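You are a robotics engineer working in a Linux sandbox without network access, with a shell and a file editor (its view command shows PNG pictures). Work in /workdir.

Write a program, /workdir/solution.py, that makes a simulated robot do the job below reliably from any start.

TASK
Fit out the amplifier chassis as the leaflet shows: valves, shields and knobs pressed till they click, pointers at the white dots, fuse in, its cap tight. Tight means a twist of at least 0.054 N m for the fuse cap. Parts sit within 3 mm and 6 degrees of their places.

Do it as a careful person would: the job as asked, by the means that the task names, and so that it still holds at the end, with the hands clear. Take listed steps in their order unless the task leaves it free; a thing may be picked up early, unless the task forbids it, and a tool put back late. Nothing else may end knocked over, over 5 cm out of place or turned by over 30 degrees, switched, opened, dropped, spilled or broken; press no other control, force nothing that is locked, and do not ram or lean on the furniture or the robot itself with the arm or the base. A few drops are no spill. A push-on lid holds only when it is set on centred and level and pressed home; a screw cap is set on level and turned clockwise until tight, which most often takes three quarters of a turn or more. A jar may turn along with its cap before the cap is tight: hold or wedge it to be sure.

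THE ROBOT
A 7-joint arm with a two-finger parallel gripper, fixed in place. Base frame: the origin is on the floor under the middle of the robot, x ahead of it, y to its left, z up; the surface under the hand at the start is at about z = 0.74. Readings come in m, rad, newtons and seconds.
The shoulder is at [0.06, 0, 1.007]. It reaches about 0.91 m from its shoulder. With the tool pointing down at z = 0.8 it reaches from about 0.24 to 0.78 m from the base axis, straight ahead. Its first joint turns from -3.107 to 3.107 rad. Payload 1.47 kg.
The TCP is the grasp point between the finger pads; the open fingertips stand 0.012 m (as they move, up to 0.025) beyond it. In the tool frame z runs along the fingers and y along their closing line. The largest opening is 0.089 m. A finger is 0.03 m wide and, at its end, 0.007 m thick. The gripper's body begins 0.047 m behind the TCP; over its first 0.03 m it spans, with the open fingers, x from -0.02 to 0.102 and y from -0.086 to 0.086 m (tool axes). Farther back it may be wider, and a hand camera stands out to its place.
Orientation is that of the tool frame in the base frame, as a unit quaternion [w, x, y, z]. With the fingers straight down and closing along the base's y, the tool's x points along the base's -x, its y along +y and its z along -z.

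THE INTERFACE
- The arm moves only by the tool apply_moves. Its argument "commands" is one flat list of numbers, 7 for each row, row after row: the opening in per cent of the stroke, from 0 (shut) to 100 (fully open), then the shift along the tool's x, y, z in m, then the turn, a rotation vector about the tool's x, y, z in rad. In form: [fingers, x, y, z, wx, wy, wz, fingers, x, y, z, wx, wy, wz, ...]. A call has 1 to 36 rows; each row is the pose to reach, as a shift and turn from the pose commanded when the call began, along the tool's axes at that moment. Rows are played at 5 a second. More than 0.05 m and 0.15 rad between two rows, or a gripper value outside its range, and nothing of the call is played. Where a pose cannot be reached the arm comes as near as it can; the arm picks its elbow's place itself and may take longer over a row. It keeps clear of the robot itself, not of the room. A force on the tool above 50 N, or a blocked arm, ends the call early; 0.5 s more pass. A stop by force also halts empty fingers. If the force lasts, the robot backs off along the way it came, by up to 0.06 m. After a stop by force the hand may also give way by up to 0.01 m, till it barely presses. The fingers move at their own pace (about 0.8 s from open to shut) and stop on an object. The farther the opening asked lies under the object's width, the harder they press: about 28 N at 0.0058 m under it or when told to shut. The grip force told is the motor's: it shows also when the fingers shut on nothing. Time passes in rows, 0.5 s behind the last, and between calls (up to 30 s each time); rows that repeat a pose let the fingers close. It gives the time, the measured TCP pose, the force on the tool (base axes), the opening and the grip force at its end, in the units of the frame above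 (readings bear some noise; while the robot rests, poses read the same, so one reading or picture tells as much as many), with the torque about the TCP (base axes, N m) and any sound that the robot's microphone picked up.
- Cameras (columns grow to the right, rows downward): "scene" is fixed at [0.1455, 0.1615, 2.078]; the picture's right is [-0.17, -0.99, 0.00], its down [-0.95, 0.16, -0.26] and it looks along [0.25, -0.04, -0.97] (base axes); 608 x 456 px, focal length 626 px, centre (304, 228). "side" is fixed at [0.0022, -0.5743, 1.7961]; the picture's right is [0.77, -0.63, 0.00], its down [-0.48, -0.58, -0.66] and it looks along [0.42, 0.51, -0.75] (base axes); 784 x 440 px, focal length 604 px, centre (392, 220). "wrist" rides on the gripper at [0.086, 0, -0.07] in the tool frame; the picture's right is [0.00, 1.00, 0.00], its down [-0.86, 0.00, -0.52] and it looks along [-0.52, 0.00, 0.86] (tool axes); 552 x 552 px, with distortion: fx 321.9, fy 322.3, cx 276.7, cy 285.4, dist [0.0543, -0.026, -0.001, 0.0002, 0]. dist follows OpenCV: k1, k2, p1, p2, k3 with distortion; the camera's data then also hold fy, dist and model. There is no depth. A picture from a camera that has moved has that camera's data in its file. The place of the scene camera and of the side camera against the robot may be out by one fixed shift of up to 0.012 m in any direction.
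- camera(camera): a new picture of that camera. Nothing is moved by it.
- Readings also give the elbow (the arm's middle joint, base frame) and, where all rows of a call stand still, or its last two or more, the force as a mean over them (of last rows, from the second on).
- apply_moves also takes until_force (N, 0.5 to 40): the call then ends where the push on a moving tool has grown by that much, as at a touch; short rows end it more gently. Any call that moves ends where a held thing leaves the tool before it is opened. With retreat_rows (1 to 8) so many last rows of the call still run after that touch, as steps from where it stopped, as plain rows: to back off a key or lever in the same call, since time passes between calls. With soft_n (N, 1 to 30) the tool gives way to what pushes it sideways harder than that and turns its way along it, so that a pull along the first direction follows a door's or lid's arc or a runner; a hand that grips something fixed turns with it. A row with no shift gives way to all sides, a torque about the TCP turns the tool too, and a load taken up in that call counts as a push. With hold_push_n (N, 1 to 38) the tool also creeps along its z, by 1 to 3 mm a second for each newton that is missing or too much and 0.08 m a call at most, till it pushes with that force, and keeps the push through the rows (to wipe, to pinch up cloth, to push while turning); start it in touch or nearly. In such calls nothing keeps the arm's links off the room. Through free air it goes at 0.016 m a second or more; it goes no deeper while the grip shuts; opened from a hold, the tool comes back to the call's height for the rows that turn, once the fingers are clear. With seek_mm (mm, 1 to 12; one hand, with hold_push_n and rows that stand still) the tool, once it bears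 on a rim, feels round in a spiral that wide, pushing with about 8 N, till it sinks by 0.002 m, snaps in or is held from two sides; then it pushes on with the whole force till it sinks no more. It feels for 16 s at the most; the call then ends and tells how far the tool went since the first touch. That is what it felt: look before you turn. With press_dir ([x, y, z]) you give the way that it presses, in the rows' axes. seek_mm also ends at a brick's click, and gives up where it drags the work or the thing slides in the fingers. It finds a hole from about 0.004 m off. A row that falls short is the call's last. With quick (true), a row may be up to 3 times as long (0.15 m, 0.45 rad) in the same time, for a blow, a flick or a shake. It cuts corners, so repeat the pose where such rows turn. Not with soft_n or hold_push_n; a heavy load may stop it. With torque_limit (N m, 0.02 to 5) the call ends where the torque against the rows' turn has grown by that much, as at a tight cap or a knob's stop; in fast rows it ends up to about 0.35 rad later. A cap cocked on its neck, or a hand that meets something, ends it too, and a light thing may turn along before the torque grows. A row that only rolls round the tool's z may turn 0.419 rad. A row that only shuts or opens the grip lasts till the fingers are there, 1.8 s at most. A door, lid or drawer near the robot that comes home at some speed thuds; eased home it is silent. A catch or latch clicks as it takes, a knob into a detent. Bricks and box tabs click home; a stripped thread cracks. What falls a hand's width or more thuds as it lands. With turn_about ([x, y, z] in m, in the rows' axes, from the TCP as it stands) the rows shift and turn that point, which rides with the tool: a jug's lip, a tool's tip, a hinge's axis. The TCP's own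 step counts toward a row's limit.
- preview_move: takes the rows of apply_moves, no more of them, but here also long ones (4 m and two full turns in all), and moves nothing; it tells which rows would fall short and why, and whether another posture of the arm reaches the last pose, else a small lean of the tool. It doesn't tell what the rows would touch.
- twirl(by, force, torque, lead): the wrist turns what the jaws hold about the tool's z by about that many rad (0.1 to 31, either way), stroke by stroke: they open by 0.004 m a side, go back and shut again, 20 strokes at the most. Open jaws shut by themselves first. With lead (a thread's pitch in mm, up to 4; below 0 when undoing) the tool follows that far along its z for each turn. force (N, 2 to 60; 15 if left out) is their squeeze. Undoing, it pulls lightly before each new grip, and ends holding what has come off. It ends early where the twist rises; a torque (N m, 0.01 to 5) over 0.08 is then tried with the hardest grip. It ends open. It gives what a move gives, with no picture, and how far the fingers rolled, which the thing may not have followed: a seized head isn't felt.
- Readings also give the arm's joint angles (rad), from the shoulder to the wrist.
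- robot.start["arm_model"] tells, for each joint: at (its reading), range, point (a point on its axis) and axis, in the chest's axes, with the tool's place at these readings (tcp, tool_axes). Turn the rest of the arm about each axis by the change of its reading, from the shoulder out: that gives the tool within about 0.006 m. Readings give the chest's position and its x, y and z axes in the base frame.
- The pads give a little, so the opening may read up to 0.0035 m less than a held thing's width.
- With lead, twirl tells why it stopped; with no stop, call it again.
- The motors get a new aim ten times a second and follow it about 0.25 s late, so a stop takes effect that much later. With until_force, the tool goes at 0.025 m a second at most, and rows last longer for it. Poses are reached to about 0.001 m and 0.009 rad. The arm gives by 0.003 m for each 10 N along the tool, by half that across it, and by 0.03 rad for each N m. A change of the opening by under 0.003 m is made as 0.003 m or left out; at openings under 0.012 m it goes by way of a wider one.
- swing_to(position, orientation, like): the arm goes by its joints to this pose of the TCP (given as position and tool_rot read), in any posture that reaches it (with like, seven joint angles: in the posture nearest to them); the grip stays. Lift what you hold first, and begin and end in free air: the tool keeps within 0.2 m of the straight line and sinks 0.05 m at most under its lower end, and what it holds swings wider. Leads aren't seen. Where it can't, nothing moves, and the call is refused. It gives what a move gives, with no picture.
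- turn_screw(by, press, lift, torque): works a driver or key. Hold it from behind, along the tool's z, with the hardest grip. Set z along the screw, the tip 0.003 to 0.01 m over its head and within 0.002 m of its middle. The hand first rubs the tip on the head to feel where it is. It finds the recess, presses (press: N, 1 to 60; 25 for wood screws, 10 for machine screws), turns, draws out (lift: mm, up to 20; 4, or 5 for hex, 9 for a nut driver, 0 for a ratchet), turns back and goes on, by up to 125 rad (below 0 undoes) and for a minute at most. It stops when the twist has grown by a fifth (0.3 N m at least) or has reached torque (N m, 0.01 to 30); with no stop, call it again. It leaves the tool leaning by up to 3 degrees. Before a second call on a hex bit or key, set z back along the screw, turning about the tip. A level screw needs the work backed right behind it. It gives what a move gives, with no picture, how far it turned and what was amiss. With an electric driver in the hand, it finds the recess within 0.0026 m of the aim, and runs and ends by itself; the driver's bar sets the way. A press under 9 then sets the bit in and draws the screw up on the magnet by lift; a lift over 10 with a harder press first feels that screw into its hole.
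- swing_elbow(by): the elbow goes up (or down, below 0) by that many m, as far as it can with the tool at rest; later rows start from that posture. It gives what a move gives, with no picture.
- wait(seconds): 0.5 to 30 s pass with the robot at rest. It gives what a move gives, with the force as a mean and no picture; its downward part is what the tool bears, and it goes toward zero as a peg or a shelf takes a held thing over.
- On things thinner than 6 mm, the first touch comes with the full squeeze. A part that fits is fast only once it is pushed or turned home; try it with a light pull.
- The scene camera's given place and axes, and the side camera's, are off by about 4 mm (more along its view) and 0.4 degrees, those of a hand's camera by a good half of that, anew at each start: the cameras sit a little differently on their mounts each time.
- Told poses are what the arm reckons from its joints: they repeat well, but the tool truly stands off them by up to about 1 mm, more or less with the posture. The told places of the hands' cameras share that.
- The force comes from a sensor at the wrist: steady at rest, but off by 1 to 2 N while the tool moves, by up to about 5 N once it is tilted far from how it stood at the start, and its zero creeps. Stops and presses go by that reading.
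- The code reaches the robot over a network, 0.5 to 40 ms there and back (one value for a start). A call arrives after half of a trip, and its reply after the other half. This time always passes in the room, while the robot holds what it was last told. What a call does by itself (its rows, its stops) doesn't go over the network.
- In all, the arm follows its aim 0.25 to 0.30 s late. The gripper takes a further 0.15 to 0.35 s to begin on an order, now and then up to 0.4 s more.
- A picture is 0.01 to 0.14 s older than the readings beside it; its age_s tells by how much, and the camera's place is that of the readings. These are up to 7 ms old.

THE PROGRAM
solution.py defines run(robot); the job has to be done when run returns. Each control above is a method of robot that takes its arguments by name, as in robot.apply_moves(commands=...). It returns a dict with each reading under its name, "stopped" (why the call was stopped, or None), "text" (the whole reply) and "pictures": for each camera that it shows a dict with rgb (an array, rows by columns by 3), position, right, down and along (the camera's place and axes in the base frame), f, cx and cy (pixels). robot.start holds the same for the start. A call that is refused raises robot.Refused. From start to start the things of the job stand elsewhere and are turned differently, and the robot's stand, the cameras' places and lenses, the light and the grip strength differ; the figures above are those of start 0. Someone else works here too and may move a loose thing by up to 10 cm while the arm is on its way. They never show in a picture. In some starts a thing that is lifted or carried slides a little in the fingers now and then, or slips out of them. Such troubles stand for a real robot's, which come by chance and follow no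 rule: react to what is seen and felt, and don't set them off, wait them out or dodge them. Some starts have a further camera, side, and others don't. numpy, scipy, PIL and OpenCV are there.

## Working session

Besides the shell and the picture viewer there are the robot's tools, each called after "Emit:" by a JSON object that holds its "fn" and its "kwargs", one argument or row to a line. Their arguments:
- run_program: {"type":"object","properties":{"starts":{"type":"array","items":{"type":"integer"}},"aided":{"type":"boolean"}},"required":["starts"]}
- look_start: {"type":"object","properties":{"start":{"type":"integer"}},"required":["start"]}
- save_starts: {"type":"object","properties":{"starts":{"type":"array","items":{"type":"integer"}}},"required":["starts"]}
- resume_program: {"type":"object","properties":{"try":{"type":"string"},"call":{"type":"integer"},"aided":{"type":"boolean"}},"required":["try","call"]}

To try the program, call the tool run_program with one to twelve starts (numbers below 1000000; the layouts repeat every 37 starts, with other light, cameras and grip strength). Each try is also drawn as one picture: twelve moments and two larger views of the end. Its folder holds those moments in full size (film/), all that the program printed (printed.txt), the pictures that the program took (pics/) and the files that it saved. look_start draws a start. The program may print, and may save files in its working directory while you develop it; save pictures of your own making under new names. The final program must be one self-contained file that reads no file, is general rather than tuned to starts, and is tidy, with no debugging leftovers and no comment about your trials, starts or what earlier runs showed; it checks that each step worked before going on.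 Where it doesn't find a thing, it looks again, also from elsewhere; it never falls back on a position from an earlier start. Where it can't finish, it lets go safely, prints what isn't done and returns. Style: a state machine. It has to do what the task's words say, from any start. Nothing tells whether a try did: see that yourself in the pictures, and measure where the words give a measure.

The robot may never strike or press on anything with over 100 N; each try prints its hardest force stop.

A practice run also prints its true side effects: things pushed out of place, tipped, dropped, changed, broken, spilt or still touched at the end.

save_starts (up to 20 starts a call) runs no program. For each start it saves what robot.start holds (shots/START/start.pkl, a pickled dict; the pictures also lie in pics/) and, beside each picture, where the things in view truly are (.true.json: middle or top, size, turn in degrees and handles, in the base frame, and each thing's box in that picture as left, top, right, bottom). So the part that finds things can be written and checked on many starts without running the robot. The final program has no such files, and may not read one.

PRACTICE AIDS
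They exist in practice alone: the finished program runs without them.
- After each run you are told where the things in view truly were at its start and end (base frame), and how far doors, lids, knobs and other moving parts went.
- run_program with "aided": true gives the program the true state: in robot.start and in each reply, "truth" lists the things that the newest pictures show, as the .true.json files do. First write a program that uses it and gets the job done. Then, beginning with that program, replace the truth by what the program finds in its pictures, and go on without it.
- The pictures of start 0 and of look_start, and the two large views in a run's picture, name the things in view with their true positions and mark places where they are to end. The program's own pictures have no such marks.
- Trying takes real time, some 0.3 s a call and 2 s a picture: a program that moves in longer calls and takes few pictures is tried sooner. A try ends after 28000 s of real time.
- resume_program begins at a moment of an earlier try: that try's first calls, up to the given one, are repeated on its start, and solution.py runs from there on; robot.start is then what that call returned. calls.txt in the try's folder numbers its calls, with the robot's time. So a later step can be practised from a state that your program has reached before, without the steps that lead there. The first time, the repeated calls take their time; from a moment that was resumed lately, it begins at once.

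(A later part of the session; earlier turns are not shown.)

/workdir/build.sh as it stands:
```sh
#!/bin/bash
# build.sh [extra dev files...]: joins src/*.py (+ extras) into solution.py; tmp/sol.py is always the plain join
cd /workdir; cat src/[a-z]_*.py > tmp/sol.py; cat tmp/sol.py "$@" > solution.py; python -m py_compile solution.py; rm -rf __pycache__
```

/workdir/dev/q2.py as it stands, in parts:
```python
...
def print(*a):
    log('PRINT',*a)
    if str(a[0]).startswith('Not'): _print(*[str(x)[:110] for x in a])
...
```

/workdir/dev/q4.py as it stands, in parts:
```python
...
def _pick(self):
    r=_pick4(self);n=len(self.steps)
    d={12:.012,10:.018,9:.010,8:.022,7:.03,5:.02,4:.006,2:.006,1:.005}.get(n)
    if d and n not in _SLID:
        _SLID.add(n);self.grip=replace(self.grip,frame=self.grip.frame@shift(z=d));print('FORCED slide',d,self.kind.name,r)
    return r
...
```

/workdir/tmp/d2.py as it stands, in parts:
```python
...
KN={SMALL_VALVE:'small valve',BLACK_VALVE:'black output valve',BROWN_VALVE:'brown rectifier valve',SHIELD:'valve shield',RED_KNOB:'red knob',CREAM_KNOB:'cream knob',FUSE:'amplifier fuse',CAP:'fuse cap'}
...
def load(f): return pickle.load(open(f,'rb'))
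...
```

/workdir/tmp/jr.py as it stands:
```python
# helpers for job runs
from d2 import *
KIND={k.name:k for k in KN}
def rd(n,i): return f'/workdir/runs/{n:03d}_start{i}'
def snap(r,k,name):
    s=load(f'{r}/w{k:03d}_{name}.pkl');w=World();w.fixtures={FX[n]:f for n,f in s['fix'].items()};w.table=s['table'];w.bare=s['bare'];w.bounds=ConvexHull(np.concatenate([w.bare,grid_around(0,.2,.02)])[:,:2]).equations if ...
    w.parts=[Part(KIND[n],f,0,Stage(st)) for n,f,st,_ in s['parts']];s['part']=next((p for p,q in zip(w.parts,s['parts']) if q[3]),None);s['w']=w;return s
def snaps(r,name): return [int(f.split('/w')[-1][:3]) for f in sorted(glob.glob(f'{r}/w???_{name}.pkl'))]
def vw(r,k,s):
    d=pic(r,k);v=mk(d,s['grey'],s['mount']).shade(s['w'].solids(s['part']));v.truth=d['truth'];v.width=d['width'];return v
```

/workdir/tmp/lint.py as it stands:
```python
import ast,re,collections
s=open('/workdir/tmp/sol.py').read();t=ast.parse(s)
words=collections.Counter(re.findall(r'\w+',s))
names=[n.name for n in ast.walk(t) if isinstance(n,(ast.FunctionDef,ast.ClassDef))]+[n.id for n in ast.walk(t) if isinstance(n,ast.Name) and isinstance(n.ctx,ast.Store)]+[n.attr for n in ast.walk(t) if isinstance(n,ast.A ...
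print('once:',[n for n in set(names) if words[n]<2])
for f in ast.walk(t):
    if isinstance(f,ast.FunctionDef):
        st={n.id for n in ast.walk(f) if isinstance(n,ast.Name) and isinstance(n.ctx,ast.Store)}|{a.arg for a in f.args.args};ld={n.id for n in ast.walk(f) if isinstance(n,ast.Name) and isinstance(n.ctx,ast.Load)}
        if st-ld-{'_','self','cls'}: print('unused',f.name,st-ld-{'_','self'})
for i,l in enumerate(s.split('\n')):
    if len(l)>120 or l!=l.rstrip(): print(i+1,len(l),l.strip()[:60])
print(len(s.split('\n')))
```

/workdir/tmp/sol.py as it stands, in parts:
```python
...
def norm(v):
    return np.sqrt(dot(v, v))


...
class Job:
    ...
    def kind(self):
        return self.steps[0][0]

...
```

```bash
cd /workdir; for s in 245 240 243 222; do echo "== $s"; grep -h PRINT runs/034_start$s/log.txt | grep -v Done | sed 's/^\[[0-9]* \(c[0-9]*\) p[0-9]*\] PRINT/\1/; s/FORCED slide/F/; s/State\.//; s/; the commanded.*//' | cut -c1-90 | paste -sd'|'; grep -n "50 N\|above 50\|leant" runs/034_start$s/moves.txt | cut -c1-20,150-330 | cut -c1-200; done
```

```text
== 245
c68 F 0.012 small valve INSERT|c144 F 0.018 small valve INSERT|c169 insert: the small valve would not go in at V3|c222 F 0.01 shield INSERT|c266 F 0.022 shield SET_DOWN|c287 pick: the shield is not where it was seen|c374 F 0.03 brown valve INSERT|c377 insert: the hand met something on its way down|c489 F 0.02 black valve INSERT|c514 insert: the black valve would not go in at V5|c532 The black valve is not where it was; looking for it.|c598 F 0.006 red knob INSERT|c696 F 0.006 fuse INSERT|c724 F 0.005 fuse cap INSERT
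402:c475 t854.8 p[31 'stops so far: 1, the hardest at 50 N', 'stopped in row 1: the force on the tool passed its limit at 50 N (the readings are from after the stop); the commanded pose is now the mea
403:c476 t855.6 p[31 1, the hardest at 50 N']
404:c477 t856.4 p[31 1, the hardest at 50 N']
405:c478 t859.0 p[ 4, the hardest at 50 N']
406:c480 t862.7 p[   the hardest at 50 N']
407:c482 t865.5 p[   1, the hardest at 50 N']
408:c483 t867.9 p[ 91, the hardest at 50 N']
409:c484 t872.8 p[ 91, the hardest at 50 N']
410:c486 t874.2 p[ 91, the hardest at 50 N']
411:c487 t876.6 p[ 9, the hardest at 50 N']
412:c488 t878.0 p[ 9 1, the hardest at 50 N']
413:c489 t879.8 p[ 9 1, the hardest at 50 N']
414:c490 t881.4 p[ 9 1, the hardest at 50 N']
415:c491 t884.6 p[251, the hardest at 50 N']
416:c492 t888.3 p[251, the hardest at 50 N']
417:c494 t890.0 p[25: 1, the hardest at 50 N', 'touch']
418:c495 t891.0 p[25, the hardest at 50 N', 'touch']
419:c496 t892.2 p[251, the hardest at 50 N', 'touch']
420:c497 t893.4 p[25: 1, the hardest at 50 N', 'touch']
421:c498 t894.6 p[25: 1, the hardest at 50 N', 'touch']
422:c499 t895.6 p[25the hardest at 50 N', 'touch']
423:c500 t896.7 p[25 the hardest at 50 N', 'touch']
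424:c501 t897.8 p[251, the hardest at 50 N', 'touch']
425:c502 t898.9 p[25 the hardest at 50 N', 'touch']
426:c503 t900.0 p[25 the hardest at 50 N', 'touch']
427:c504 t901.2 p[25: 1, the hardest at 50 N', 'touch']
428:c505 t902.3 p[251, the hardest at 50 N', 'touch']
429:c506 t903.3 p[25 1, the hardest at 50 N', 'touch']
430:c507 t904.4 p[25 1, the hardest at 50 N', 'touch']
431:c508 t905.4 p[25: 1, the hardest at 50 N', 'touch']
432:c509 t906.4 p[251, the hardest at 50 N', 'touch']
433:c510 t907.5 p[25, the hardest at 50 N', 'touch']
434:c511 t908.6 p[251, the hardest at 50 N', 'touch']
435:c512 t909.7 p[25 1, the hardest at 50 N', 'touch']
436:c513 t910.8 p[25: 1, the hardest at 50 N', 'touch']
437:c514 t911.9 p[25: 1, the hardest at 50 N', 'touch']
438:c515 t914.0 p[25 1, the hardest at 50 N']
439:c516 t917.5 p[49: 1, the hardest at 50 N']
440:c517 t920.7 p[63: 1, the hardest at 50 N']
441:c518 t922.2 p[63: 1, the hardest at 50 N']
442:c519 t927.5 p[63: 1, the hardest at 50 N']
443:c520 t930.1 p[63 1, the hardest at 50 N']
444:c521 t931.4 p[63: 1, the hardest at 50 N', 'touch']
445:c522 t933.0 p[631, the hardest at 50 N']
446:c523 t934.8 p[63 1, the hardest at 50 N']
447:c524 t936.5 p[631, the hardest at 50 N']
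448:c525 t940.8 p[58 1, the hardest at 50 N']
449:c527 t943.7 p[58 1, the hardest at 50 N']
450:c529 t947.5 p[581, the hardest at 50 N']
451:c531 t952.0 p[67 1, the hardest at 50 N']
452:c533 t954.5 p[67 1, the hardest at 50 N']
453:c534 t955.8 p[67 1, the hardest at 50 N']
454:c536 t959.9 p[60 1, the hardest at 50 N']
455:c538 t964.5 p[60 1, the hardest at 50 N']
456:c539 t968.5 p[60 1, the hardest at 50 N']
457:c541 t972.4 p[67 1, the hardest at 50 N']
458:c543 t976.0 p[57 1, the hardest at 50 N']
459:c545 t979.7 p[58 1, the hardest at 50 N']
460:c547 t982.4 p[58 1, the hardest at 50 N']
461:c548 t986.9 p[63 1, the hardest at 50 N']
462:c549 t991.7 p[631, the hardest at 50 N']
463:c551 t993.1 p[63, the hardest at 50 N']
464:c552 t995.6 p[63, the hardest at 50 N']
465:c553 t997.0 p[631, the hardest at 50 N']
466:c554 t998.8 p[63: 1, the hardest at 50 N']
467:c555 t1000.4 p[6: 1, the hardest at 50 N']
468:c556 t1003.8 p[4, the hardest at 50 N']
469:c557 t1007.0 p[2r: 1, the hardest at 50 N']
470:c558 t1008.4 p[21, the hardest at 50 N']
471:c559 t1011.8 p[2, the hardest at 50 N']
472:c561 t1013.3 p[21, the hardest at 50 N']
473:c562 t1015.0 p[2r: 1, the hardest at 50 N', 'touch']
474:c563 t1016.0 p[2: 1, the hardest at 50 N']
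475:c564 t1017.0 p[2r: 1, the hardest at 50 N']
476:c565 t1018.0 p[2ar: 1, the hardest at 50 N']
477:c566 t1018.8 p[2: 1, the hardest at 50 N']
478:c567 t1020.8 p[21, the hardest at 50 N']
479:c568 t1022.4 p[2, the hardest at 50 N']
480:c569 t1024.8 p[2 1, the hardest at 50 N']
481:c570 t1026.7 p[2: 1, the hardest at 50 N']
482:c571 t1027.5 p[2: 1, the hardest at 50 N']
483:c572 t1028.5 p[2: 1, the hardest at 50 N']
484:c573 t1029.9 p[21, the hardest at 50 N']
485:c574 t1032.2 p[2, the hardest at 50 N', 'touch']
486:c575 t1033.2 p[2 the hardest at 50 N']
487:c576 t1034.1 p[2, the hardest at 50 N']
488:c577 t1034.9 p[2the hardest at 50 N']
489:c578 t1035.7 p[2 1, the hardest at 50 N']
490:c579 t1036.5 p[2: 1, the hardest at 50 N']
491:c580 t1037.3 p[2 1, the hardest at 50 N']
492:c581 t1038.1 p[2: 1, the hardest at 50 N']
493:c582 t1038.9 p[2: 1, the hardest at 50 N']
494:c583 t1040.0 p[2'stops so far: 2, the hardest at 50 N', 'stopped in row 1: the force on the tool passed its limit at 50 N (the readings are from after the stop); the commanded pose is now the meas
495:c584 t1040.8 p[2 2, the hardest at 50 N']
496:c585 t1041.6 p[2: 2, the hardest at 50 N']
497:c586 t1045.0 p[5 2, the hardest at 50 N']
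498:c588 t1048.6 p[5: 2, the hardest at 50 N']
499:c589 t1051.6 p[5: 2, the hardest at 50 N']
500:c590 t1053.3 p[5e hardest at 50 N']
501:c592 t1057.5 p[5: 2, the hardest at 50 N']
502:c593 t1062.2 p[5: 2, the hardest at 50 N']
503:c595 t1063.7 p[52, the hardest at 50 N']
504:c596 t1065.3 p[5: 2, the hardest at 50 N']
505:c597 t1067.1 p[5r: 2, the hardest at 50 N']
506:c598 t1068.9 p[5r: 2, the hardest at 50 N']
507:c599 t1070.3 p[5r: 2, the hardest at 50 N']
508:c600 t1073.8 p[5r: 2, the hardest at 50 N']
509:c601 t1077.0 p[4r: 2, the hardest at 50 N']
510:c602 t1078.4 p[4r: 2, the hardest at 50 N']
511:c603 t1081.8 p[4r: 2, the hardest at 50 N']
512:c605 t1083.5 p[4r: 2, the hardest at 50 N']
513:c606 t1085.4 p[42, the hardest at 50 N', 'touch']
514:c607 t1086.8 p[42, the hardest at 50 N']
515:c608 t1088.5 p[4: 2, the hardest at 50 N']
516:c609 t1089.9 p[4: 2, the hardest at 50 N']
517:c611 t1092.7 p[4 2, the hardest at 50 N']
518:c612 t1094.7 p[4r: 2, the hardest at 50 N']
519:c613 t1095.5 p[4r: 2, the hardest at 50 N']
520:c614 t1096.9 p[4: 2, the hardest at 50 N']
521:c615 t1098.3 p[4: 2, the hardest at 50 N']
522:c617 t1100.2 p[4: 2, the hardest at 50 N']
523:c618 t1101.0 p[4: 2, the hardest at 50 N']
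524:c619 t1103.8 p[4, the hardest at 50 N', 'touch']
525:c620 t1104.8 p[4: 2, the hardest at 50 N']
526:c621 t1105.6 p[4: 2, the hardest at 50 N']
527:c622 t1106.4 p[4: 2, the hardest at 50 N']
528:c623 t1107.2 p[42, the hardest at 50 N']
529:c624 t1108.0 p[42, the hardest at 50 N']
530:c625 t1108.8 p[42, the hardest at 50 N']
531:c626 t1109.6 p[4: 2, the hardest at 50 N']
532:c627 t1110.4 p[4'stops so far: 2, the hardest at 50 N']
533:c628 t1112.2 p[4, the hardest at 50 N']
534:c629 t1113.1 p[4: 2, the hardest at 50 N']
535:c630 t1114.8 p[4: 2, the hardest at 50 N']
536:c632 t1116.6 p[4 the hardest at 50 N']
537:c633 t1119.1 p[5: 2, the hardest at 50 N']
538:c635 t1122.6 p[5: 2, the hardest at 50 N']
539:c636 t1125.6 p[5 2, the hardest at 50 N']
540:c638 t1131.7 p[5: 2, the hardest at 50 N']
541:c639 t1134.9 p[5: 2, the hardest at 50 N']
542:c640 t1139.6 p[5: 2, the hardest at 50 N']
543:c642 t1141.1 p[5: 2, the hardest at 50 N']
544:c643 t1142.7 p[52, the hardest at 50 N']
545:c644 t1144.3 p[5 2, the hardest at 50 N']
546:c645 t1146.1 p[5 2, the hardest at 50 N']
547:c646 t1147.5 p[5r: 2, the hardest at 50 N']
548:c647 t1149.7 p[3r: 2, the hardest at 50 N']
549:c648 t1153.0 p[3: 2, the hardest at 50 N']
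550:c650 t1154.8 p[3: 2, the hardest at 50 N']
551:c651 t1156.8 p[3 2, the hardest at 50 N']
552:c652 t1158.4 p[32, the hardest at 50 N']
553:c653 t1160.0 p[3: 2, the hardest at 50 N']
554:c654 t1161.3 p[3 2, the hardest at 50 N']
555:c656 t1163.9 p[3: 2, the hardest at 50 N']
556:c657 t1166.1 p[3r: 2, the hardest at 50 N']
557:c658 t1166.9 p[3 2, the hardest at 50 N']
558:c659 t1168.5 p[3the hardest at 50 N']
559:c660 t1169.9 p[3: 2, the hardest at 50 N']
560:c662 t1171.8 p[3: 2, the hardest at 50 N']
561:c663 t1172.6 p[3: 2, the hardest at 50 N']
562:c664 t1175.2 p[3: 2, the hardest at 50 N', 'touch']
563:c665 t1176.2 p[3, the hardest at 50 N']
564:c666 t1177.0 p[3: 2, the hardest at 50 N']
565:c667 t1177.8 p[3, the hardest at 50 N']
566:c668 t1178.6 p[3, the hardest at 50 N']
567:c669 t1179.4 p[3 2, the hardest at 50 N']
568:c670 t1180.2 p[3 2, the hardest at 50 N']
569:c671 t1181.0 p[3 2, the hardest at 50 N']
570:c672 t1181.8 p[3: 2, the hardest at 50 N']
571:c673 t1182.6 p[3 2, the hardest at 50 N']
572:c674 t1183.4 p[32, the hardest at 50 N']
573:c675 t1184.2 p[3 2, the hardest at 50 N']
574:c676 t1185.0 p[3: 2, the hardest at 50 N']
575:c677 t1185.8 p[3: 2, the hardest at 50 N']
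576:c678 t1186.6 p[3 'stops so far: 2, the hardest at 50 N']
577:c679 t1188.8 p[32, the hardest at 50 N']
578:c680 t1189.6 p[3: 2, the hardest at 50 N']
579:c681 t1191.5 p[3: 2, the hardest at 50 N']
580:c683 t1193.4 p[3: 2, the hardest at 50 N']
581:c684 t1196.0 p[4: 2, the hardest at 50 N']
582:c686 t1199.5 p[4: 2, the hardest at 50 N']
583:c687 t1202.5 p[4: 2, the hardest at 50 N']
584:c689 t1210.9 p[4: 2, the hardest at 50 N']
585:c690 t1214.1 p[4: 2, the hardest at 50 N']
586:c691 t1218.8 p[4: 2, the hardest at 50 N']
587:c693 t1220.2 p[4: 2, the hardest at 50 N']
588:c694 t1221.8 p[4: 2, the hardest at 50 N']
589:c695 t1223.4 p[4: 2, the hardest at 50 N']
590:c696 t1225.2 p[4: 2, the hardest at 50 N']
591:c697 t1227.0 p[4: 2, the hardest at 50 N']
592:c698 t1229.6 p[2, the hardest at 50 N']
593:c699 t1230.8 p[2: 2, the hardest at 50 N']
594:c700 t1234.3 p[2 the hardest at 50 N']
595:c702 t1236.1 p[2: 2, the hardest at 50 N']
596:c703 t1238.3 p[2he hardest at 50 N']
597:c704 t1239.7 p[22, the hardest at 50 N']
598:c705 t1241.3 p[2: 2, the hardest at 50 N']
599:c706 t1243.0 p[2 2, the hardest at 50 N']
600:c707 t1244.4 p[2: 2, the hardest at 50 N']
601:c708 t1247.2 p[2, the hardest at 50 N', 'touch']
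602:c709 t1248.0 p[2: 2, the hardest at 50 N']
603:c710 t1248.8 p[2 2, the hardest at 50 N']
604:c711 t1250.4 p[2 2, the hardest at 50 N']
605:c712 t1253.4 p[5, the hardest at 50 N']
606:c714 t1256.8 p[52, the hardest at 50 N']
607:c715 t1259.8 p[5: 2, the hardest at 50 N']
608:c716 t1261.2 p[5 hardest at 50 N']
609:c718 t1267.4 p[52, the hardest at 50 N']
610:c719 t1272.0 p[5, the hardest at 50 N']
611:c721 t1273.4 p[5the hardest at 50 N']
612:c722 t1275.2 p[5, the hardest at 50 N']
613:c723 t1276.8 p[52, the hardest at 50 N']
614:c724 t1278.6 p[5r: 2, the hardest at 50 N']
615:c725 t1280.0 p[5 the hardest at 50 N']
616:c726 t1283.7 p[3r: 2, the hardest at 50 N']
617:c727 t1287.3 p[2 2, the hardest at 50 N']
618:c728 t1288.6 p[2r: 2, the hardest at 50 N']
619:c729 t1291.6 p[2r: 2, the hardest at 50 N']
620:c731 t1293.3 p[2r: 2, the hardest at 50 N']
621:c732 t1295.6 p[22, the hardest at 50 N', 'touch']
622:c733 t1296.8 p[2 2, the hardest at 50 N']
623:c734 t1298.2 p[2r: 2, the hardest at 50 N']
624:c735 t1299.8 p[2 the hardest at 50 N', 'touch']
625:c736 t1301.2 p[2r: 2, the hardest at 50 N']
626:c737 t1302.0 p[2r: 2, the hardest at 50 N']
627:c738 t1303.0 p[2r: 2, the hardest at 50 N', 'touch']
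628:c739 t1304.2 p[2, the hardest at 50 N']
629:c740 t1305.2 p[2the hardest at 50 N']
630:c741 t1306.7 p[2the hardest at 50 N']
631:c742 t1308.5 p[2: 2, the hardest at 50 N']
632:c743 t1310.3 p[2: 2, the hardest at 50 N']
633:c744 t1311.7 p[2: 2, the hardest at 50 N']
634:c745 t1314.3 p[2 the hardest at 50 N', 'touch']
635:c746 t1315.6 p[2: 2, the hardest at 50 N']
636:c747 t1317.8 p[2: 2, the hardest at 50 N']
637:c748 t1322.0 p[2 2, the hardest at 50 N']
638:c749 t1329.4 p[2, the hardest at 50 N', 'fingers rolled: 1.396', 'strokes: 2']
639:c750 t1332.4 p[2: 2, the hardest at 50 N']
640:c751 t1340.1 p[2 2, the hardest at 50 N', 'fingers rolled: 1.396', 'strokes: 2']
641:c752 t1343.2 p[2: 2, the hardest at 50 N']
642:c753 t1351.2 p[2, the hardest at 50 N', 'fingers rolled: 1.396', 'strokes: 2']
643:c754 t1354.2 p[2: 2, the hardest at 50 N']
644:c755 t1361.9 p[22, the hardest at 50 N', 'fingers rolled: 1.396', 'strokes: 2']
645:c756 t1364.9 p[2: 2, the hardest at 50 N']
646:c757 t1372.6 p[22, the hardest at 50 N', 'fingers rolled: 1.396', 'strokes: 2']
647:c758 t1375.6 p[2: 2, the hardest at 50 N']
648:c759 t1383.2 p[2: 2, the hardest at 50 N', 'fingers rolled: 1.396', 'strokes: 2']
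649:c760 t1386.2 p[2 2, the hardest at 50 N']
650:c761 t1393.6 p[2, the hardest at 50 N', 'fingers rolled: 1.396', 'strokes: 2']
651:c762 t1396.7 p[2: 2, the hardest at 50 N']
652:c763 t1404.2 p[22, the hardest at 50 N', 'fingers rolled: 1.396', 'strokes: 2']
653:c764 t1407.2 p[2: 2, the hardest at 50 N']
654:c765 t1415.2 p[2 2, the hardest at 50 N', 'fingers rolled: 1.396', 'strokes: 2']
655:c766 t1418.2 p[22, the hardest at 50 N']
656:c767 t1432.7 p[22, the hardest at 50 N', 'fingers rolled: 0.698', 'strokes: 2', 'stopped: the twist at the wrist rose to the torque asked for']
657:c768 t1434.3 p[22, the hardest at 50 N']
658:c769 t1436.2 p[2: 2, the hardest at 50 N']
659:c770 t1437.4 p[2the hardest at 50 N']
660:c771 t1440.2 p[2he hardest at 50 N', 'touch']
661:c772 t1441.1 p[2: 2, the hardest at 50 N']
662:c773 t1442.3 p[2: 2, the hardest at 50 N']
663:c774 t1443.7 p[22, the hardest at 50 N']
664:c775 t1446.5 p[ far: 2, the hardest at 50 N']
665:c776 t1448.5 p[3, the hardest at 50 N']
== 240
c64 F 0.012 small valve INSERT|c140 F 0.018 small valve SET_DOWN|c159 The small valve is not where it was; looking for it.|c221 F 0.01 shield INSERT|c263 F 0.022 shield SET_DOWN|c280 The shield is not where it was; looking for it.|c377 F 0.03 brown valve INSERT|c380 insert: the hand met something on its way down|c491 F 0.02 black valve SET_DOWN|c509 The black valve is not where it was; looking for it.|c580 F 0.006 red knob INSERT|c716 F 0.006 fuse INSERT|c742 F 0.005 fuse cap INSERT
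395:c476 t863.3 p[33'stops so far: 1, the hardest at 50 N', 'stopped in row 1: the force on the tool passed its limit at 50 N (the readings are from after the stop); the commanded pose is now the meas
396:c477 t864.1 p[33, the hardest at 50 N']
397:c478 t864.8 p[33the hardest at 50 N']
398:c479 t869.7 p[ 91, the hardest at 50 N']
399:c480 t871.0 p[ 9, the hardest at 50 N']
400:c482 t874.6 p[121, the hardest at 50 N']
401:c484 t880.8 p[12 1, the hardest at 50 N']
402:c485 t882.8 p[ 41, the hardest at 50 N']
403:c486 t887.6 p[ 41, the hardest at 50 N']
404:c488 t889.0 p[ 4 1, the hardest at 50 N']
405:c489 t891.1 p[ 41, the hardest at 50 N']
406:c490 t892.7 p[ 4 the hardest at 50 N']
407:c491 t894.5 p[ 4r: 1, the hardest at 50 N']
408:c492 t896.0 p[ 4 1, the hardest at 50 N']
< truncated lines 283-542 >
...2, the hardest at 50 N']
669:c791 t1497.2 p[ ar: 2, the hardest at 50 N']
670:c792 t1499.3 p[3: 2, the hardest at 50 N']
== 243
c64 F 0.012 small valve INSERT|c136 F 0.018 small valve SET_DOWN|c155 The small valve is not where it was; looking for it.|c217 F 0.01 shield INSERT|c219 insert: stopped in row 6: the held thing left the tool|c304 F 0.022 shield SET_DOWN|c344 inspect: the shield is not upright|c443 F 0.03 brown valve INSERT|c447 insert: the hand met something on its way down|c554 F 0.02 black valve INSERT|c579 insert: the black valve would not go in at V5|c645 F 0.006 red knob INSERT|c767 F 0.006 fuse INSERT|c795 F 0.005 fuse cap INSERT
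== 222
c68 F 0.012 small valve INSERT|c135 F 0.018 small valve INSERT|c160 insert: the small valve would not go in at V3|c216 F 0.01 shield INSERT|c268 F 0.022 shield INSERT|c312 F 0.03 brown valve INSERT|c315 insert: the hand met something on its way down|c424 F 0.02 black valve INSERT|c449 insert: the black valve would not go in at V5|c512 F 0.006 red knob INSERT|c602 F 0.006 fuse INSERT|c631 F 0.005 fuse cap INSERT
310:c366 t639.0 p[50'stops so far: 1, the hardest at 50 N', 'stopped in row 1: the force on the tool passed its limit at 50 N (the readings are from after the stop); the commanded pose is now the meas
311:c367 t639.7 p[50, the hardest at 50 N']
312:c368 t640.5 p[501, the hardest at 50 N']
313:c369 t641.5 p[50, the hardest at 50 N']
314:c370 t642.8 p[501, the hardest at 50 N']
315:c371 t646.8 p[421, the hardest at 50 N']
316:c372 t648.0 p[42hardest at 50 N']
317:c374 t651.4 p[43, the hardest at 50 N']
318:c375 t654.1 p[451, the hardest at 50 N']
319:c377 t660.0 p[43, the hardest at 50 N']
320:c378 t662.0 p[431, the hardest at 50 N']
321:c380 t663.4 p[43, the hardest at 50 N']
322:c381 t666.1 p[431, the hardest at 50 N']
323:c382 t667.7 p[43 1, the hardest at 50 N']
324:c383 t669.4 p[43 1, the hardest at 50 N']
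325:c384 t671.0 p[43 1, the hardest at 50 N']
326:c385 t674.0 p[44 1, the hardest at 50 N']
327:c386 t677.3 p[44 1, the hardest at 50 N']
328:c388 t679.3 p[441, the hardest at 50 N']
329:c389 t680.9 p[44 1, the hardest at 50 N', 'touch']
330:c390 t682.1 p[44: 1, the hardest at 50 N']
331:c391 t683.0 p[441, the hardest at 50 N']
332:c392 t683.8 p[44, the hardest at 50 N']
333:c393 t684.5 p[441, the hardest at 50 N']
334:c394 t685.9 p[44 1, the hardest at 50 N']
335:c395 t687.5 p[441, the hardest at 50 N']
336:c396 t689.6 p[441, the hardest at 50 N']
337:c397 t691.4 p[441, the hardest at 50 N']
338:c398 t692.6 p[441, the hardest at 50 N']
339:c399 t694.7 p[441, the hardest at 50 N', 'touch']
340:c400 t695.6 p[441, the hardest at 50 N']
341:c401 t696.4 p[441, the hardest at 50 N']
342:c402 t697.1 p[441, the hardest at 50 N']
343:c403 t697.9 p[441, the hardest at 50 N']
344:c404 t698.6 p[441, the hardest at 50 N']
345:c405 t699.4 p[441, the hardest at 50 N']
346:c406 t700.1 p[44, the hardest at 50 N']
347:c407 t700.9 p[441, the hardest at 50 N']
348:c408 t701.6 p[441, the hardest at 50 N']
349:c409 t702.4 p[44'stops so far: 1, the hardest at 50 N']
350:c410 t703.7 p[441, the hardest at 50 N']
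351:c411 t704.5 p[441, the hardest at 50 N']
352:c412 t709.4 p[551, the hardest at 50 N']
353:c414 t712.6 p[561, the hardest at 50 N']
354:c415 t715.5 p[58, the hardest at 50 N']
355:c416 t717.0 p[581, the hardest at 50 N']
356:c418 t720.2 p[561, the hardest at 50 N']
357:c419 t722.2 p[56, the hardest at 50 N']
358:c421 t723.5 p[561, the hardest at 50 N']
359:c422 t726.3 p[561, the hardest at 50 N']
360:c423 t727.8 p[561, the hardest at 50 N']
361:c424 t729.6 p[56 1, the hardest at 50 N']
362:c425 t730.9 p[56 1, the hardest at 50 N']
363:c426 t734.5 p[43 1, the hardest at 50 N']
364:c427 t737.9 p[431, the hardest at 50 N']
365:c429 t739.5 p[43 1, the hardest at 50 N', 'touch']
366:c430 t740.4 p[43 1, the hardest at 50 N', 'touch']
367:c431 t741.5 p[43 1, the hardest at 50 N', 'touch']
368:c432 t742.6 p[43 1, the hardest at 50 N', 'touch']
369:c433 t743.7 p[43 1, the hardest at 50 N', 'touch']
370:c434 t744.8 p[43 1, the hardest at 50 N', 'touch']
371:c435 t745.8 p[431, the hardest at 50 N', 'touch']
372:c436 t746.9 p[43 1, the hardest at 50 N', 'touch']
373:c437 t747.8 p[43 1, the hardest at 50 N', 'touch']
374:c438 t748.8 p[431, the hardest at 50 N', 'touch']
375:c439 t749.9 p[43 1, the hardest at 50 N', 'touch']
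376:c440 t750.9 p[43 1, the hardest at 50 N', 'touch']
377:c441 t751.8 p[43 1, the hardest at 50 N', 'touch']
378:c442 t752.9 p[431, the hardest at 50 N', 'touch']
379:c443 t753.9 p[43 1, the hardest at 50 N', 'touch']
380:c444 t754.8 p[43 1, the hardest at 50 N', 'touch']
381:c445 t755.9 p[43 1, the hardest at 50 N', 'touch']
382:c446 t756.9 p[43 1, the hardest at 50 N', 'touch']
383:c447 t757.8 p[43 1, the hardest at 50 N', 'touch']
384:c448 t758.9 p[43 1, the hardest at 50 N', 'touch']
385:c449 t759.8 p[43 1, the hardest at 50 N', 'touch']
386:c450 t761.8 p[43 1, the hardest at 50 N']
387:c451 t766.2 p[ 4ar: 1, the hardest at 50 N']
388:c452 t770.2 p[ 3r: 1, the hardest at 50 N']
389:c453 t771.6 p[ 3ar: 1, the hardest at 50 N']
390:c454 t776.9 p[ 3ar: 1, the hardest at 50 N']
391:c455 t779.2 p[ 3ar: 1, the hardest at 50 N', 'touch']
392:c456 t780.3 p[ 3ar: 1, the hardest at 50 N', 'touch']
393:c457 t781.7 p[ 3r: 1, the hardest at 50 N']
394:c458 t784.2 p[ 3: 1, the hardest at 50 N']
395:c459 t785.2 p[ 3r: 1, the hardest at 50 N']
396:c460 t787.0 p[ 3r: 1, the hardest at 50 N']
397:c462 t790.4 p[ 3: 1, the hardest at 50 N']
398:c463 t793.4 p[ 3: 1, the hardest at 50 N']
399:c465 t798.1 p[ 3r: 1, the hardest at 50 N']
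400:c466 t801.5 p[ 3r: 1, the hardest at 50 N']
401:c467 t803.9 p[ 3r: 1, the hardest at 50 N']
402:c469 t805.2 p[ 3r: 1, the hardest at 50 N']
403:c470 t808.0 p[ 3r: 1, the hardest at 50 N']
404:c471 t809.5 p[ 3ar: 1, the hardest at 50 N']
405:c472 t811.3 p[ 3ar: 1, the hardest at 50 N']
406:c473 t812.8 p[ 3ar: 1, the hardest at 50 N']
407:c474 t817.0 p[ 4ar: 1, the hardest at 50 N']
408:c475 t821.0 p[43 1, the hardest at 50 N']
409:c476 t824.4 p[43 1, the hardest at 50 N']
410:c478 t826.1 p[43 1, the hardest at 50 N']
411:c479 t827.8 p[43 1, the hardest at 50 N', 'touch']
412:c480 t828.9 p[43 1, the hardest at 50 N']
413:c481 t829.9 p[43 1, the hardest at 50 N']
414:c482 t830.8 p[43 1, the hardest at 50 N']
415:c483 t831.6 p[43 1, the hardest at 50 N']
416:c484 t833.0 p[43 1, the hardest at 50 N']
417:c485 t834.3 p[431, the hardest at 50 N']
418:c486 t836.5 p[431, the hardest at 50 N']
419:c487 t838.5 p[431, the hardest at 50 N']
420:c488 t839.8 p[431, the hardest at 50 N']
421:c489 t841.9 p[431, the hardest at 50 N', 'touch']
422:c490 t842.8 p[431, the hardest at 50 N']
423:c491 t843.6 p[431, the hardest at 50 N']
424:c492 t844.4 p[431, the hardest at 50 N']
425:c493 t845.1 p[431, the hardest at 50 N']
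426:c494 t845.9 p[431, the hardest at 50 N']
427:c495 t846.6 p[43, the hardest at 50 N']
428:c496 t847.4 p[431, the hardest at 50 N']
429:c497 t848.1 p[431, the hardest at 50 N']
430:c498 t849.4 p[43'stops so far: 2, the hardest at 50 N', 'stopped in row 1: the force on the tool passed its limit at 50 N (the readings are from after the stop); the commanded pose is now the meas
431:c499 t850.1 p[432, the hardest at 50 N']
432:c500 t850.9 p[43, the hardest at 50 N']
433:c501 t853.4 p[ 5r: 2, the hardest at 50 N']
434:c503 t856.8 p[ 5r: 2, the hardest at 50 N']
435:c504 t859.8 p[ 5r: 2, the hardest at 50 N']
436:c506 t863.9 p[ 5r: 2, the hardest at 50 N']
437:c507 t868.5 p[ 5: 2, the hardest at 50 N']
438:c509 t869.9 p[ 5r: 2, the hardest at 50 N']
439:c510 t871.4 p[ 5r: 2, the hardest at 50 N']
440:c511 t873.0 p[ 5ar: 2, the hardest at 50 N']
441:c512 t874.7 p[ 5ar: 2, the hardest at 50 N']
442:c513 t876.1 p[ 5ar: 2, the hardest at 50 N']
443:c514 t880.7 p[51 2, the hardest at 50 N']
444:c515 t885.0 p[39 2, the hardest at 50 N']
445:c516 t888.4 p[39 2, the hardest at 50 N']
446:c518 t890.1 p[39 2, the hardest at 50 N']
447:c519 t891.4 p[39 2, the hardest at 50 N', 'touch']
448:c520 t892.5 p[39 the hardest at 50 N']
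449:c521 t893.5 p[39 2, the hardest at 50 N']
450:c522 t895.0 p[392, the hardest at 50 N']
451:c523 t896.6 p[392, the hardest at 50 N']
452:c524 t897.8 p[392, the hardest at 50 N']
453:c526 t899.8 p[392, the hardest at 50 N']
454:c527 t901.3 p[392, the hardest at 50 N']
455:c528 t903.9 p[392, the hardest at 50 N', 'touch']
456:c529 t904.8 p[392, the hardest at 50 N']
457:c530 t905.6 p[392, the hardest at 50 N']
458:c531 t906.3 p[392, the hardest at 50 N']
459:c532 t907.1 p[39, the hardest at 50 N']
460:c533 t907.8 p[392, the hardest at 50 N']
461:c534 t908.6 p[392, the hardest at 50 N']
462:c535 t909.3 p[392, the hardest at 50 N']
463:c536 t910.1 p[39, the hardest at 50 N']
464:c537 t910.8 p[392, the hardest at 50 N']
465:c538 t911.6 p[39'stops so far: 2, the hardest at 50 N']
466:c539 t913.1 p[392, the hardest at 50 N']
467:c540 t913.9 p[392, the hardest at 50 N']
468:c541 t915.7 p[39, the hardest at 50 N']
469:c543 t917.4 p[392, the hardest at 50 N']
470:c544 t920.4 p[ 5r: 2, the hardest at 50 N']
471:c546 t923.6 p[502, the hardest at 50 N']
472:c547 t926.6 p[502, the hardest at 50 N']
473:c549 t930.5 p[502, the hardest at 50 N']
474:c550 t935.8 p[502, the hardest at 50 N']
475:c552 t937.2 p[502, the hardest at 50 N']
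476:c553 t938.8 p[502, the hardest at 50 N']
477:c554 t940.3 p[50 2, the hardest at 50 N']
478:c555 t942.1 p[50 2, the hardest at 50 N']
479:c556 t943.6 p[50 2, the hardest at 50 N']
480:c557 t946.6 p[38 2, the hardest at 50 N']
481:c558 t949.9 p[38 2, the hardest at 50 N']
482:c560 t951.5 p[382, the hardest at 50 N']
483:c561 t953.2 p[382, the hardest at 50 N', 'touch']
484:c562 t954.3 p[38 the hardest at 50 N']
485:c563 t955.3 p[38 2, the hardest at 50 N']
486:c564 t956.9 p[382, the hardest at 50 N']
487:c565 t958.4 p[382, the hardest at 50 N']
488:c566 t959.8 p[382, the hardest at 50 N']
489:c568 t961.5 p[382, the hardest at 50 N']
490:c569 t962.9 p[39, the hardest at 50 N']
491:c570 t965.4 p[392, the hardest at 50 N', 'touch']
492:c571 t966.4 p[392, the hardest at 50 N']
493:c572 t967.1 p[392, the hardest at 50 N']
494:c573 t967.9 p[392, the hardest at 50 N']
495:c574 t968.6 p[392, the hardest at 50 N']
496:c575 t969.4 p[392, the hardest at 50 N']
497:c576 t970.1 p[392, the hardest at 50 N']
498:c577 t970.9 p[392, the hardest at 50 N']
499:c578 t971.6 p[39, the hardest at 50 N']
500:c579 t972.4 p[392, the hardest at 50 N']
501:c580 t973.1 p[392, the hardest at 50 N']
502:c581 t973.9 p[392, the hardest at 50 N']
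503:c582 t974.6 p[392, the hardest at 50 N']
504:c583 t975.4 p[39'stops so far: 2, the hardest at 50 N']
505:c584 t977.2 p[392, the hardest at 50 N']
506:c585 t977.9 p[392, the hardest at 50 N']
507:c586 t979.5 p[392, the hardest at 50 N']
508:c588 t981.2 p[392, the hardest at 50 N']
509:c589 t984.0 p[ 4r: 2, the hardest at 50 N']
510:c590 t985.3 p[ 4r: 2, the hardest at 50 N']
511:c592 t988.8 p[ 4r: 2, the hardest at 50 N']
512:c593 t991.7 p[ 4r: 2, the hardest at 50 N']
513:c595 t999.5 p[ 4r: 2, the hardest at 50 N']
514:c596 t1002.7 p[ r: 2, the hardest at 50 N']
515:c597 t1007.3 p[ r: 2, the hardest at 50 N']
516:c599 t1008.6 p[ ar: 2, the hardest at 50 N']
517:c600 t1010.2 p[ ar: 2, the hardest at 50 N']
518:c601 t1011.8 p[ r: 2, the hardest at 50 N']
519:c602 t1013.5 p[ r: 2, the hardest at 50 N']
520:c603 t1015.1 p[ ar: 2, the hardest at 50 N']
521:c604 t1019.3 p[3 2, the hardest at 50 N']
522:c605 t1020.6 p[32, the hardest at 50 N']
523:c606 t1024.0 p[3 2, the hardest at 50 N']
524:c608 t1025.8 p[3 2, the hardest at 50 N']
525:c609 t1027.0 p[32, the hardest at 50 N', 'touch']
526:c610 t1028.1 p[32, the hardest at 50 N']
527:c611 t1028.9 p[3 2, the hardest at 50 N']
528:c612 t1030.3 p[3 2, the hardest at 50 N']
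529:c613 t1031.8 p[3 2, the hardest at 50 N']
530:c614 t1033.2 p[3 2, the hardest at 50 N']
531:c615 t1035.2 p[3 2, the hardest at 50 N']
532:c616 t1037.9 p[3 2, the hardest at 50 N', 'touch']
533:c617 t1038.7 p[32, the hardest at 50 N']
534:c618 t1039.4 p[3 2, the hardest at 50 N']
535:c619 t1040.8 p[32, the hardest at 50 N']
536:c620 t1043.2 p[ ar: 2, the hardest at 50 N']
537:c622 t1046.8 p[ ar: 2, the hardest at 50 N']
538:c623 t1048.0 p[ r: 2, the hardest at 50 N']
539:c625 t1055.2 p[ ar: 2, the hardest at 50 N']
540:c626 t1059.8 p[ ar: 2, the hardest at 50 N']
541:c628 t1061.1 p[ ar: 2, the hardest at 50 N']
542:c629 t1062.8 p[ r: 2, the hardest at 50 N']
543:c630 t1064.4 p[ far: 2, the hardest at 50 N']
544:c631 t1066.2 p[ far: 2, the hardest at 50 N']
545:c632 t1067.5 p[ ar: 2, the hardest at 50 N']
546:c633 t1070.3 p[4 2, the hardest at 50 N']
547:c634 t1073.1 p[3: 2, the hardest at 50 N']
548:c635 t1076.1 p[3: 2, the hardest at 50 N']
549:c637 t1077.8 p[3: 2, the hardest at 50 N']
550:c638 t1080.0 p[3 2, the hardest at 50 N', 'touch']
551:c639 t1081.1 p[3 2, the hardest at 50 N']
552:c640 t1082.0 p[3: 2, the hardest at 50 N']
553:c641 t1083.4 p[32, the hardest at 50 N']
554:c642 t1085.2 p[3 2, the hardest at 50 N']
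555:c643 t1086.8 p[3 2, the hardest at 50 N']
556:c644 t1088.1 p[3 2, the hardest at 50 N']
557:c645 t1090.4 p[3 2, the hardest at 50 N', 'touch']
558:c646 t1091.6 p[3 2, the hardest at 50 N']
559:c647 t1093.2 p[3 2, the hardest at 50 N']
560:c648 t1097.4 p[3 2, the hardest at 50 N']
561:c649 t1104.9 p[3 2, the hardest at 50 N', 'fingers rolled: 1.396', 'strokes: 2']
562:c650 t1107.9 p[3 2, the hardest at 50 N']
563:c651 t1115.4 p[3 2, the hardest at 50 N', 'fingers rolled: 1.396', 'strokes: 2']
564:c652 t1118.4 p[32, the hardest at 50 N']
565:c653 t1125.6 p[3 2, the hardest at 50 N', 'fingers rolled: 1.396', 'strokes: 2']
566:c654 t1128.6 p[3 2, the hardest at 50 N']
567:c655 t1136.1 p[3 2, the hardest at 50 N', 'fingers rolled: 1.396', 'strokes: 2']
568:c656 t1139.1 p[3 2, the hardest at 50 N']
569:c657 t1146.4 p[32, the hardest at 50 N', 'fingers rolled: 1.396', 'strokes: 2']
570:c658 t1149.4 p[3 2, the hardest at 50 N']
571:c659 t1156.6 p[3 2, the hardest at 50 N', 'fingers rolled: 1.396', 'strokes: 2']
572:c660 t1159.6 p[3 2, the hardest at 50 N']
573:c661 t1166.8 p[32, the hardest at 50 N', 'fingers rolled: 1.396', 'strokes: 2']
574:c662 t1169.8 p[3 2, the hardest at 50 N']
575:c663 t1177.1 p[3 2, the hardest at 50 N', 'fingers rolled: 1.396', 'strokes: 2']
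576:c664 t1180.0 p[3 2, the hardest at 50 N']
577:c665 t1187.3 p[3 2, the hardest at 50 N', 'fingers rolled: 1.396', 'strokes: 2']
578:c666 t1190.2 p[3 2, the hardest at 50 N']
579:c667 t1202.7 p[32, the hardest at 50 N', 'fingers rolled: 0.035', 'strokes: 2', 'stopped: the twist at the wrist rose to the torque asked for']
580:c668 t1204.2 p[3 2, the hardest at 50 N']
581:c669 t1205.8 p[3 2, the hardest at 50 N']
582:c670 t1207.0 p[32, the hardest at 50 N']
583:c671 t1209.6 p[32, the hardest at 50 N', 'touch']
584:c672 t1210.4 p[3 2, the hardest at 50 N']
585:c673 t1211.7 p[3 2, the hardest at 50 N']
586:c674 t1213.3 p[ r: 2, the hardest at 50 N']
587:c675 t1217.5 p[4 2, the hardest at 50 N']
```

```bash
cd /workdir/tmp && cat > f10.py <<'EOF'
from jr import *
for r in sorted(glob.glob(f'/workdir/runs/{int(sys.argv[1]):03d}_start*')):
    o=[]
    for k in snaps(r,'set_down'):
        s=snap(r,k,'set_down');p=s['part']
        if p is None: continue
        T=[t for j in (k+1,k+2) for t in (load(f'{r}/v{j:03d}.pkl')['truth'] or []) if t['name']==KN[p.kind]]
        if not T: o.append(f'{k} {p.kind.name} unseen');continue
        t=min(T,key=lambda t:norm(np.array(t['centre'])-p.middle))
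        o.append(f"{k} {p.kind.name[:5]} {'up' if p.upright else 'lie'} tilt{t.get('tilt',0)} off{norm(np.array(t['centre'])-p.middle)*1000:.0f}")
    print(r[-3:],' | '.join(o))
EOF
python f10.py 34 2>&1 | tail -5 | cut -c1-600
```

```text
222 38 small up tilt0 off1 | 53 brown up tilt0 off1 | 65 black up tilt0 off1
240 37 small lie tilt90 off18 | 56 shiel lie tilt90 off21 | 67 shiel up tilt0 off0 | 74 brown up tilt0 off1 | 85 black lie tilt92 off25 | 106 cream lie tilt101 off1 | 109 cream up tilt0 off0
243 37 small lie tilt90 off19 | 59 shiel up tilt0 off1 | 66 shiel lie tilt90 off22 | 71 shiel up tilt180 off1 | 76 shiel lie tilt90 off1 | 79 shiel up tilt0 off1 | 86 brown up tilt0 off2 | 98 black up tilt0 off1 | 111 cream lie tilt100 off3 | 114 cream up tilt0 off1
245 38 small up tilt0 off0 | 49 shiel lie tilt90 off23 | 59 shiel up tilt0 off1 | 66 brown up tilt0 off2 | 78 black lie tilt92 off19
```

```bash
cd /workdir && ./build.sh && python tmp/lint.py && md5sum solution.py && cp solution.py dev/sol_035.py && grep -c "dev hook\|FORCED\|truth" solution.py
```

```text
once: ['recover', 'withdraw', 'set_down', 'align', 'press', 'choose', 'screw', '__post_init__']
2014
e404403719149925f848f20059724542  solution.py
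0
```

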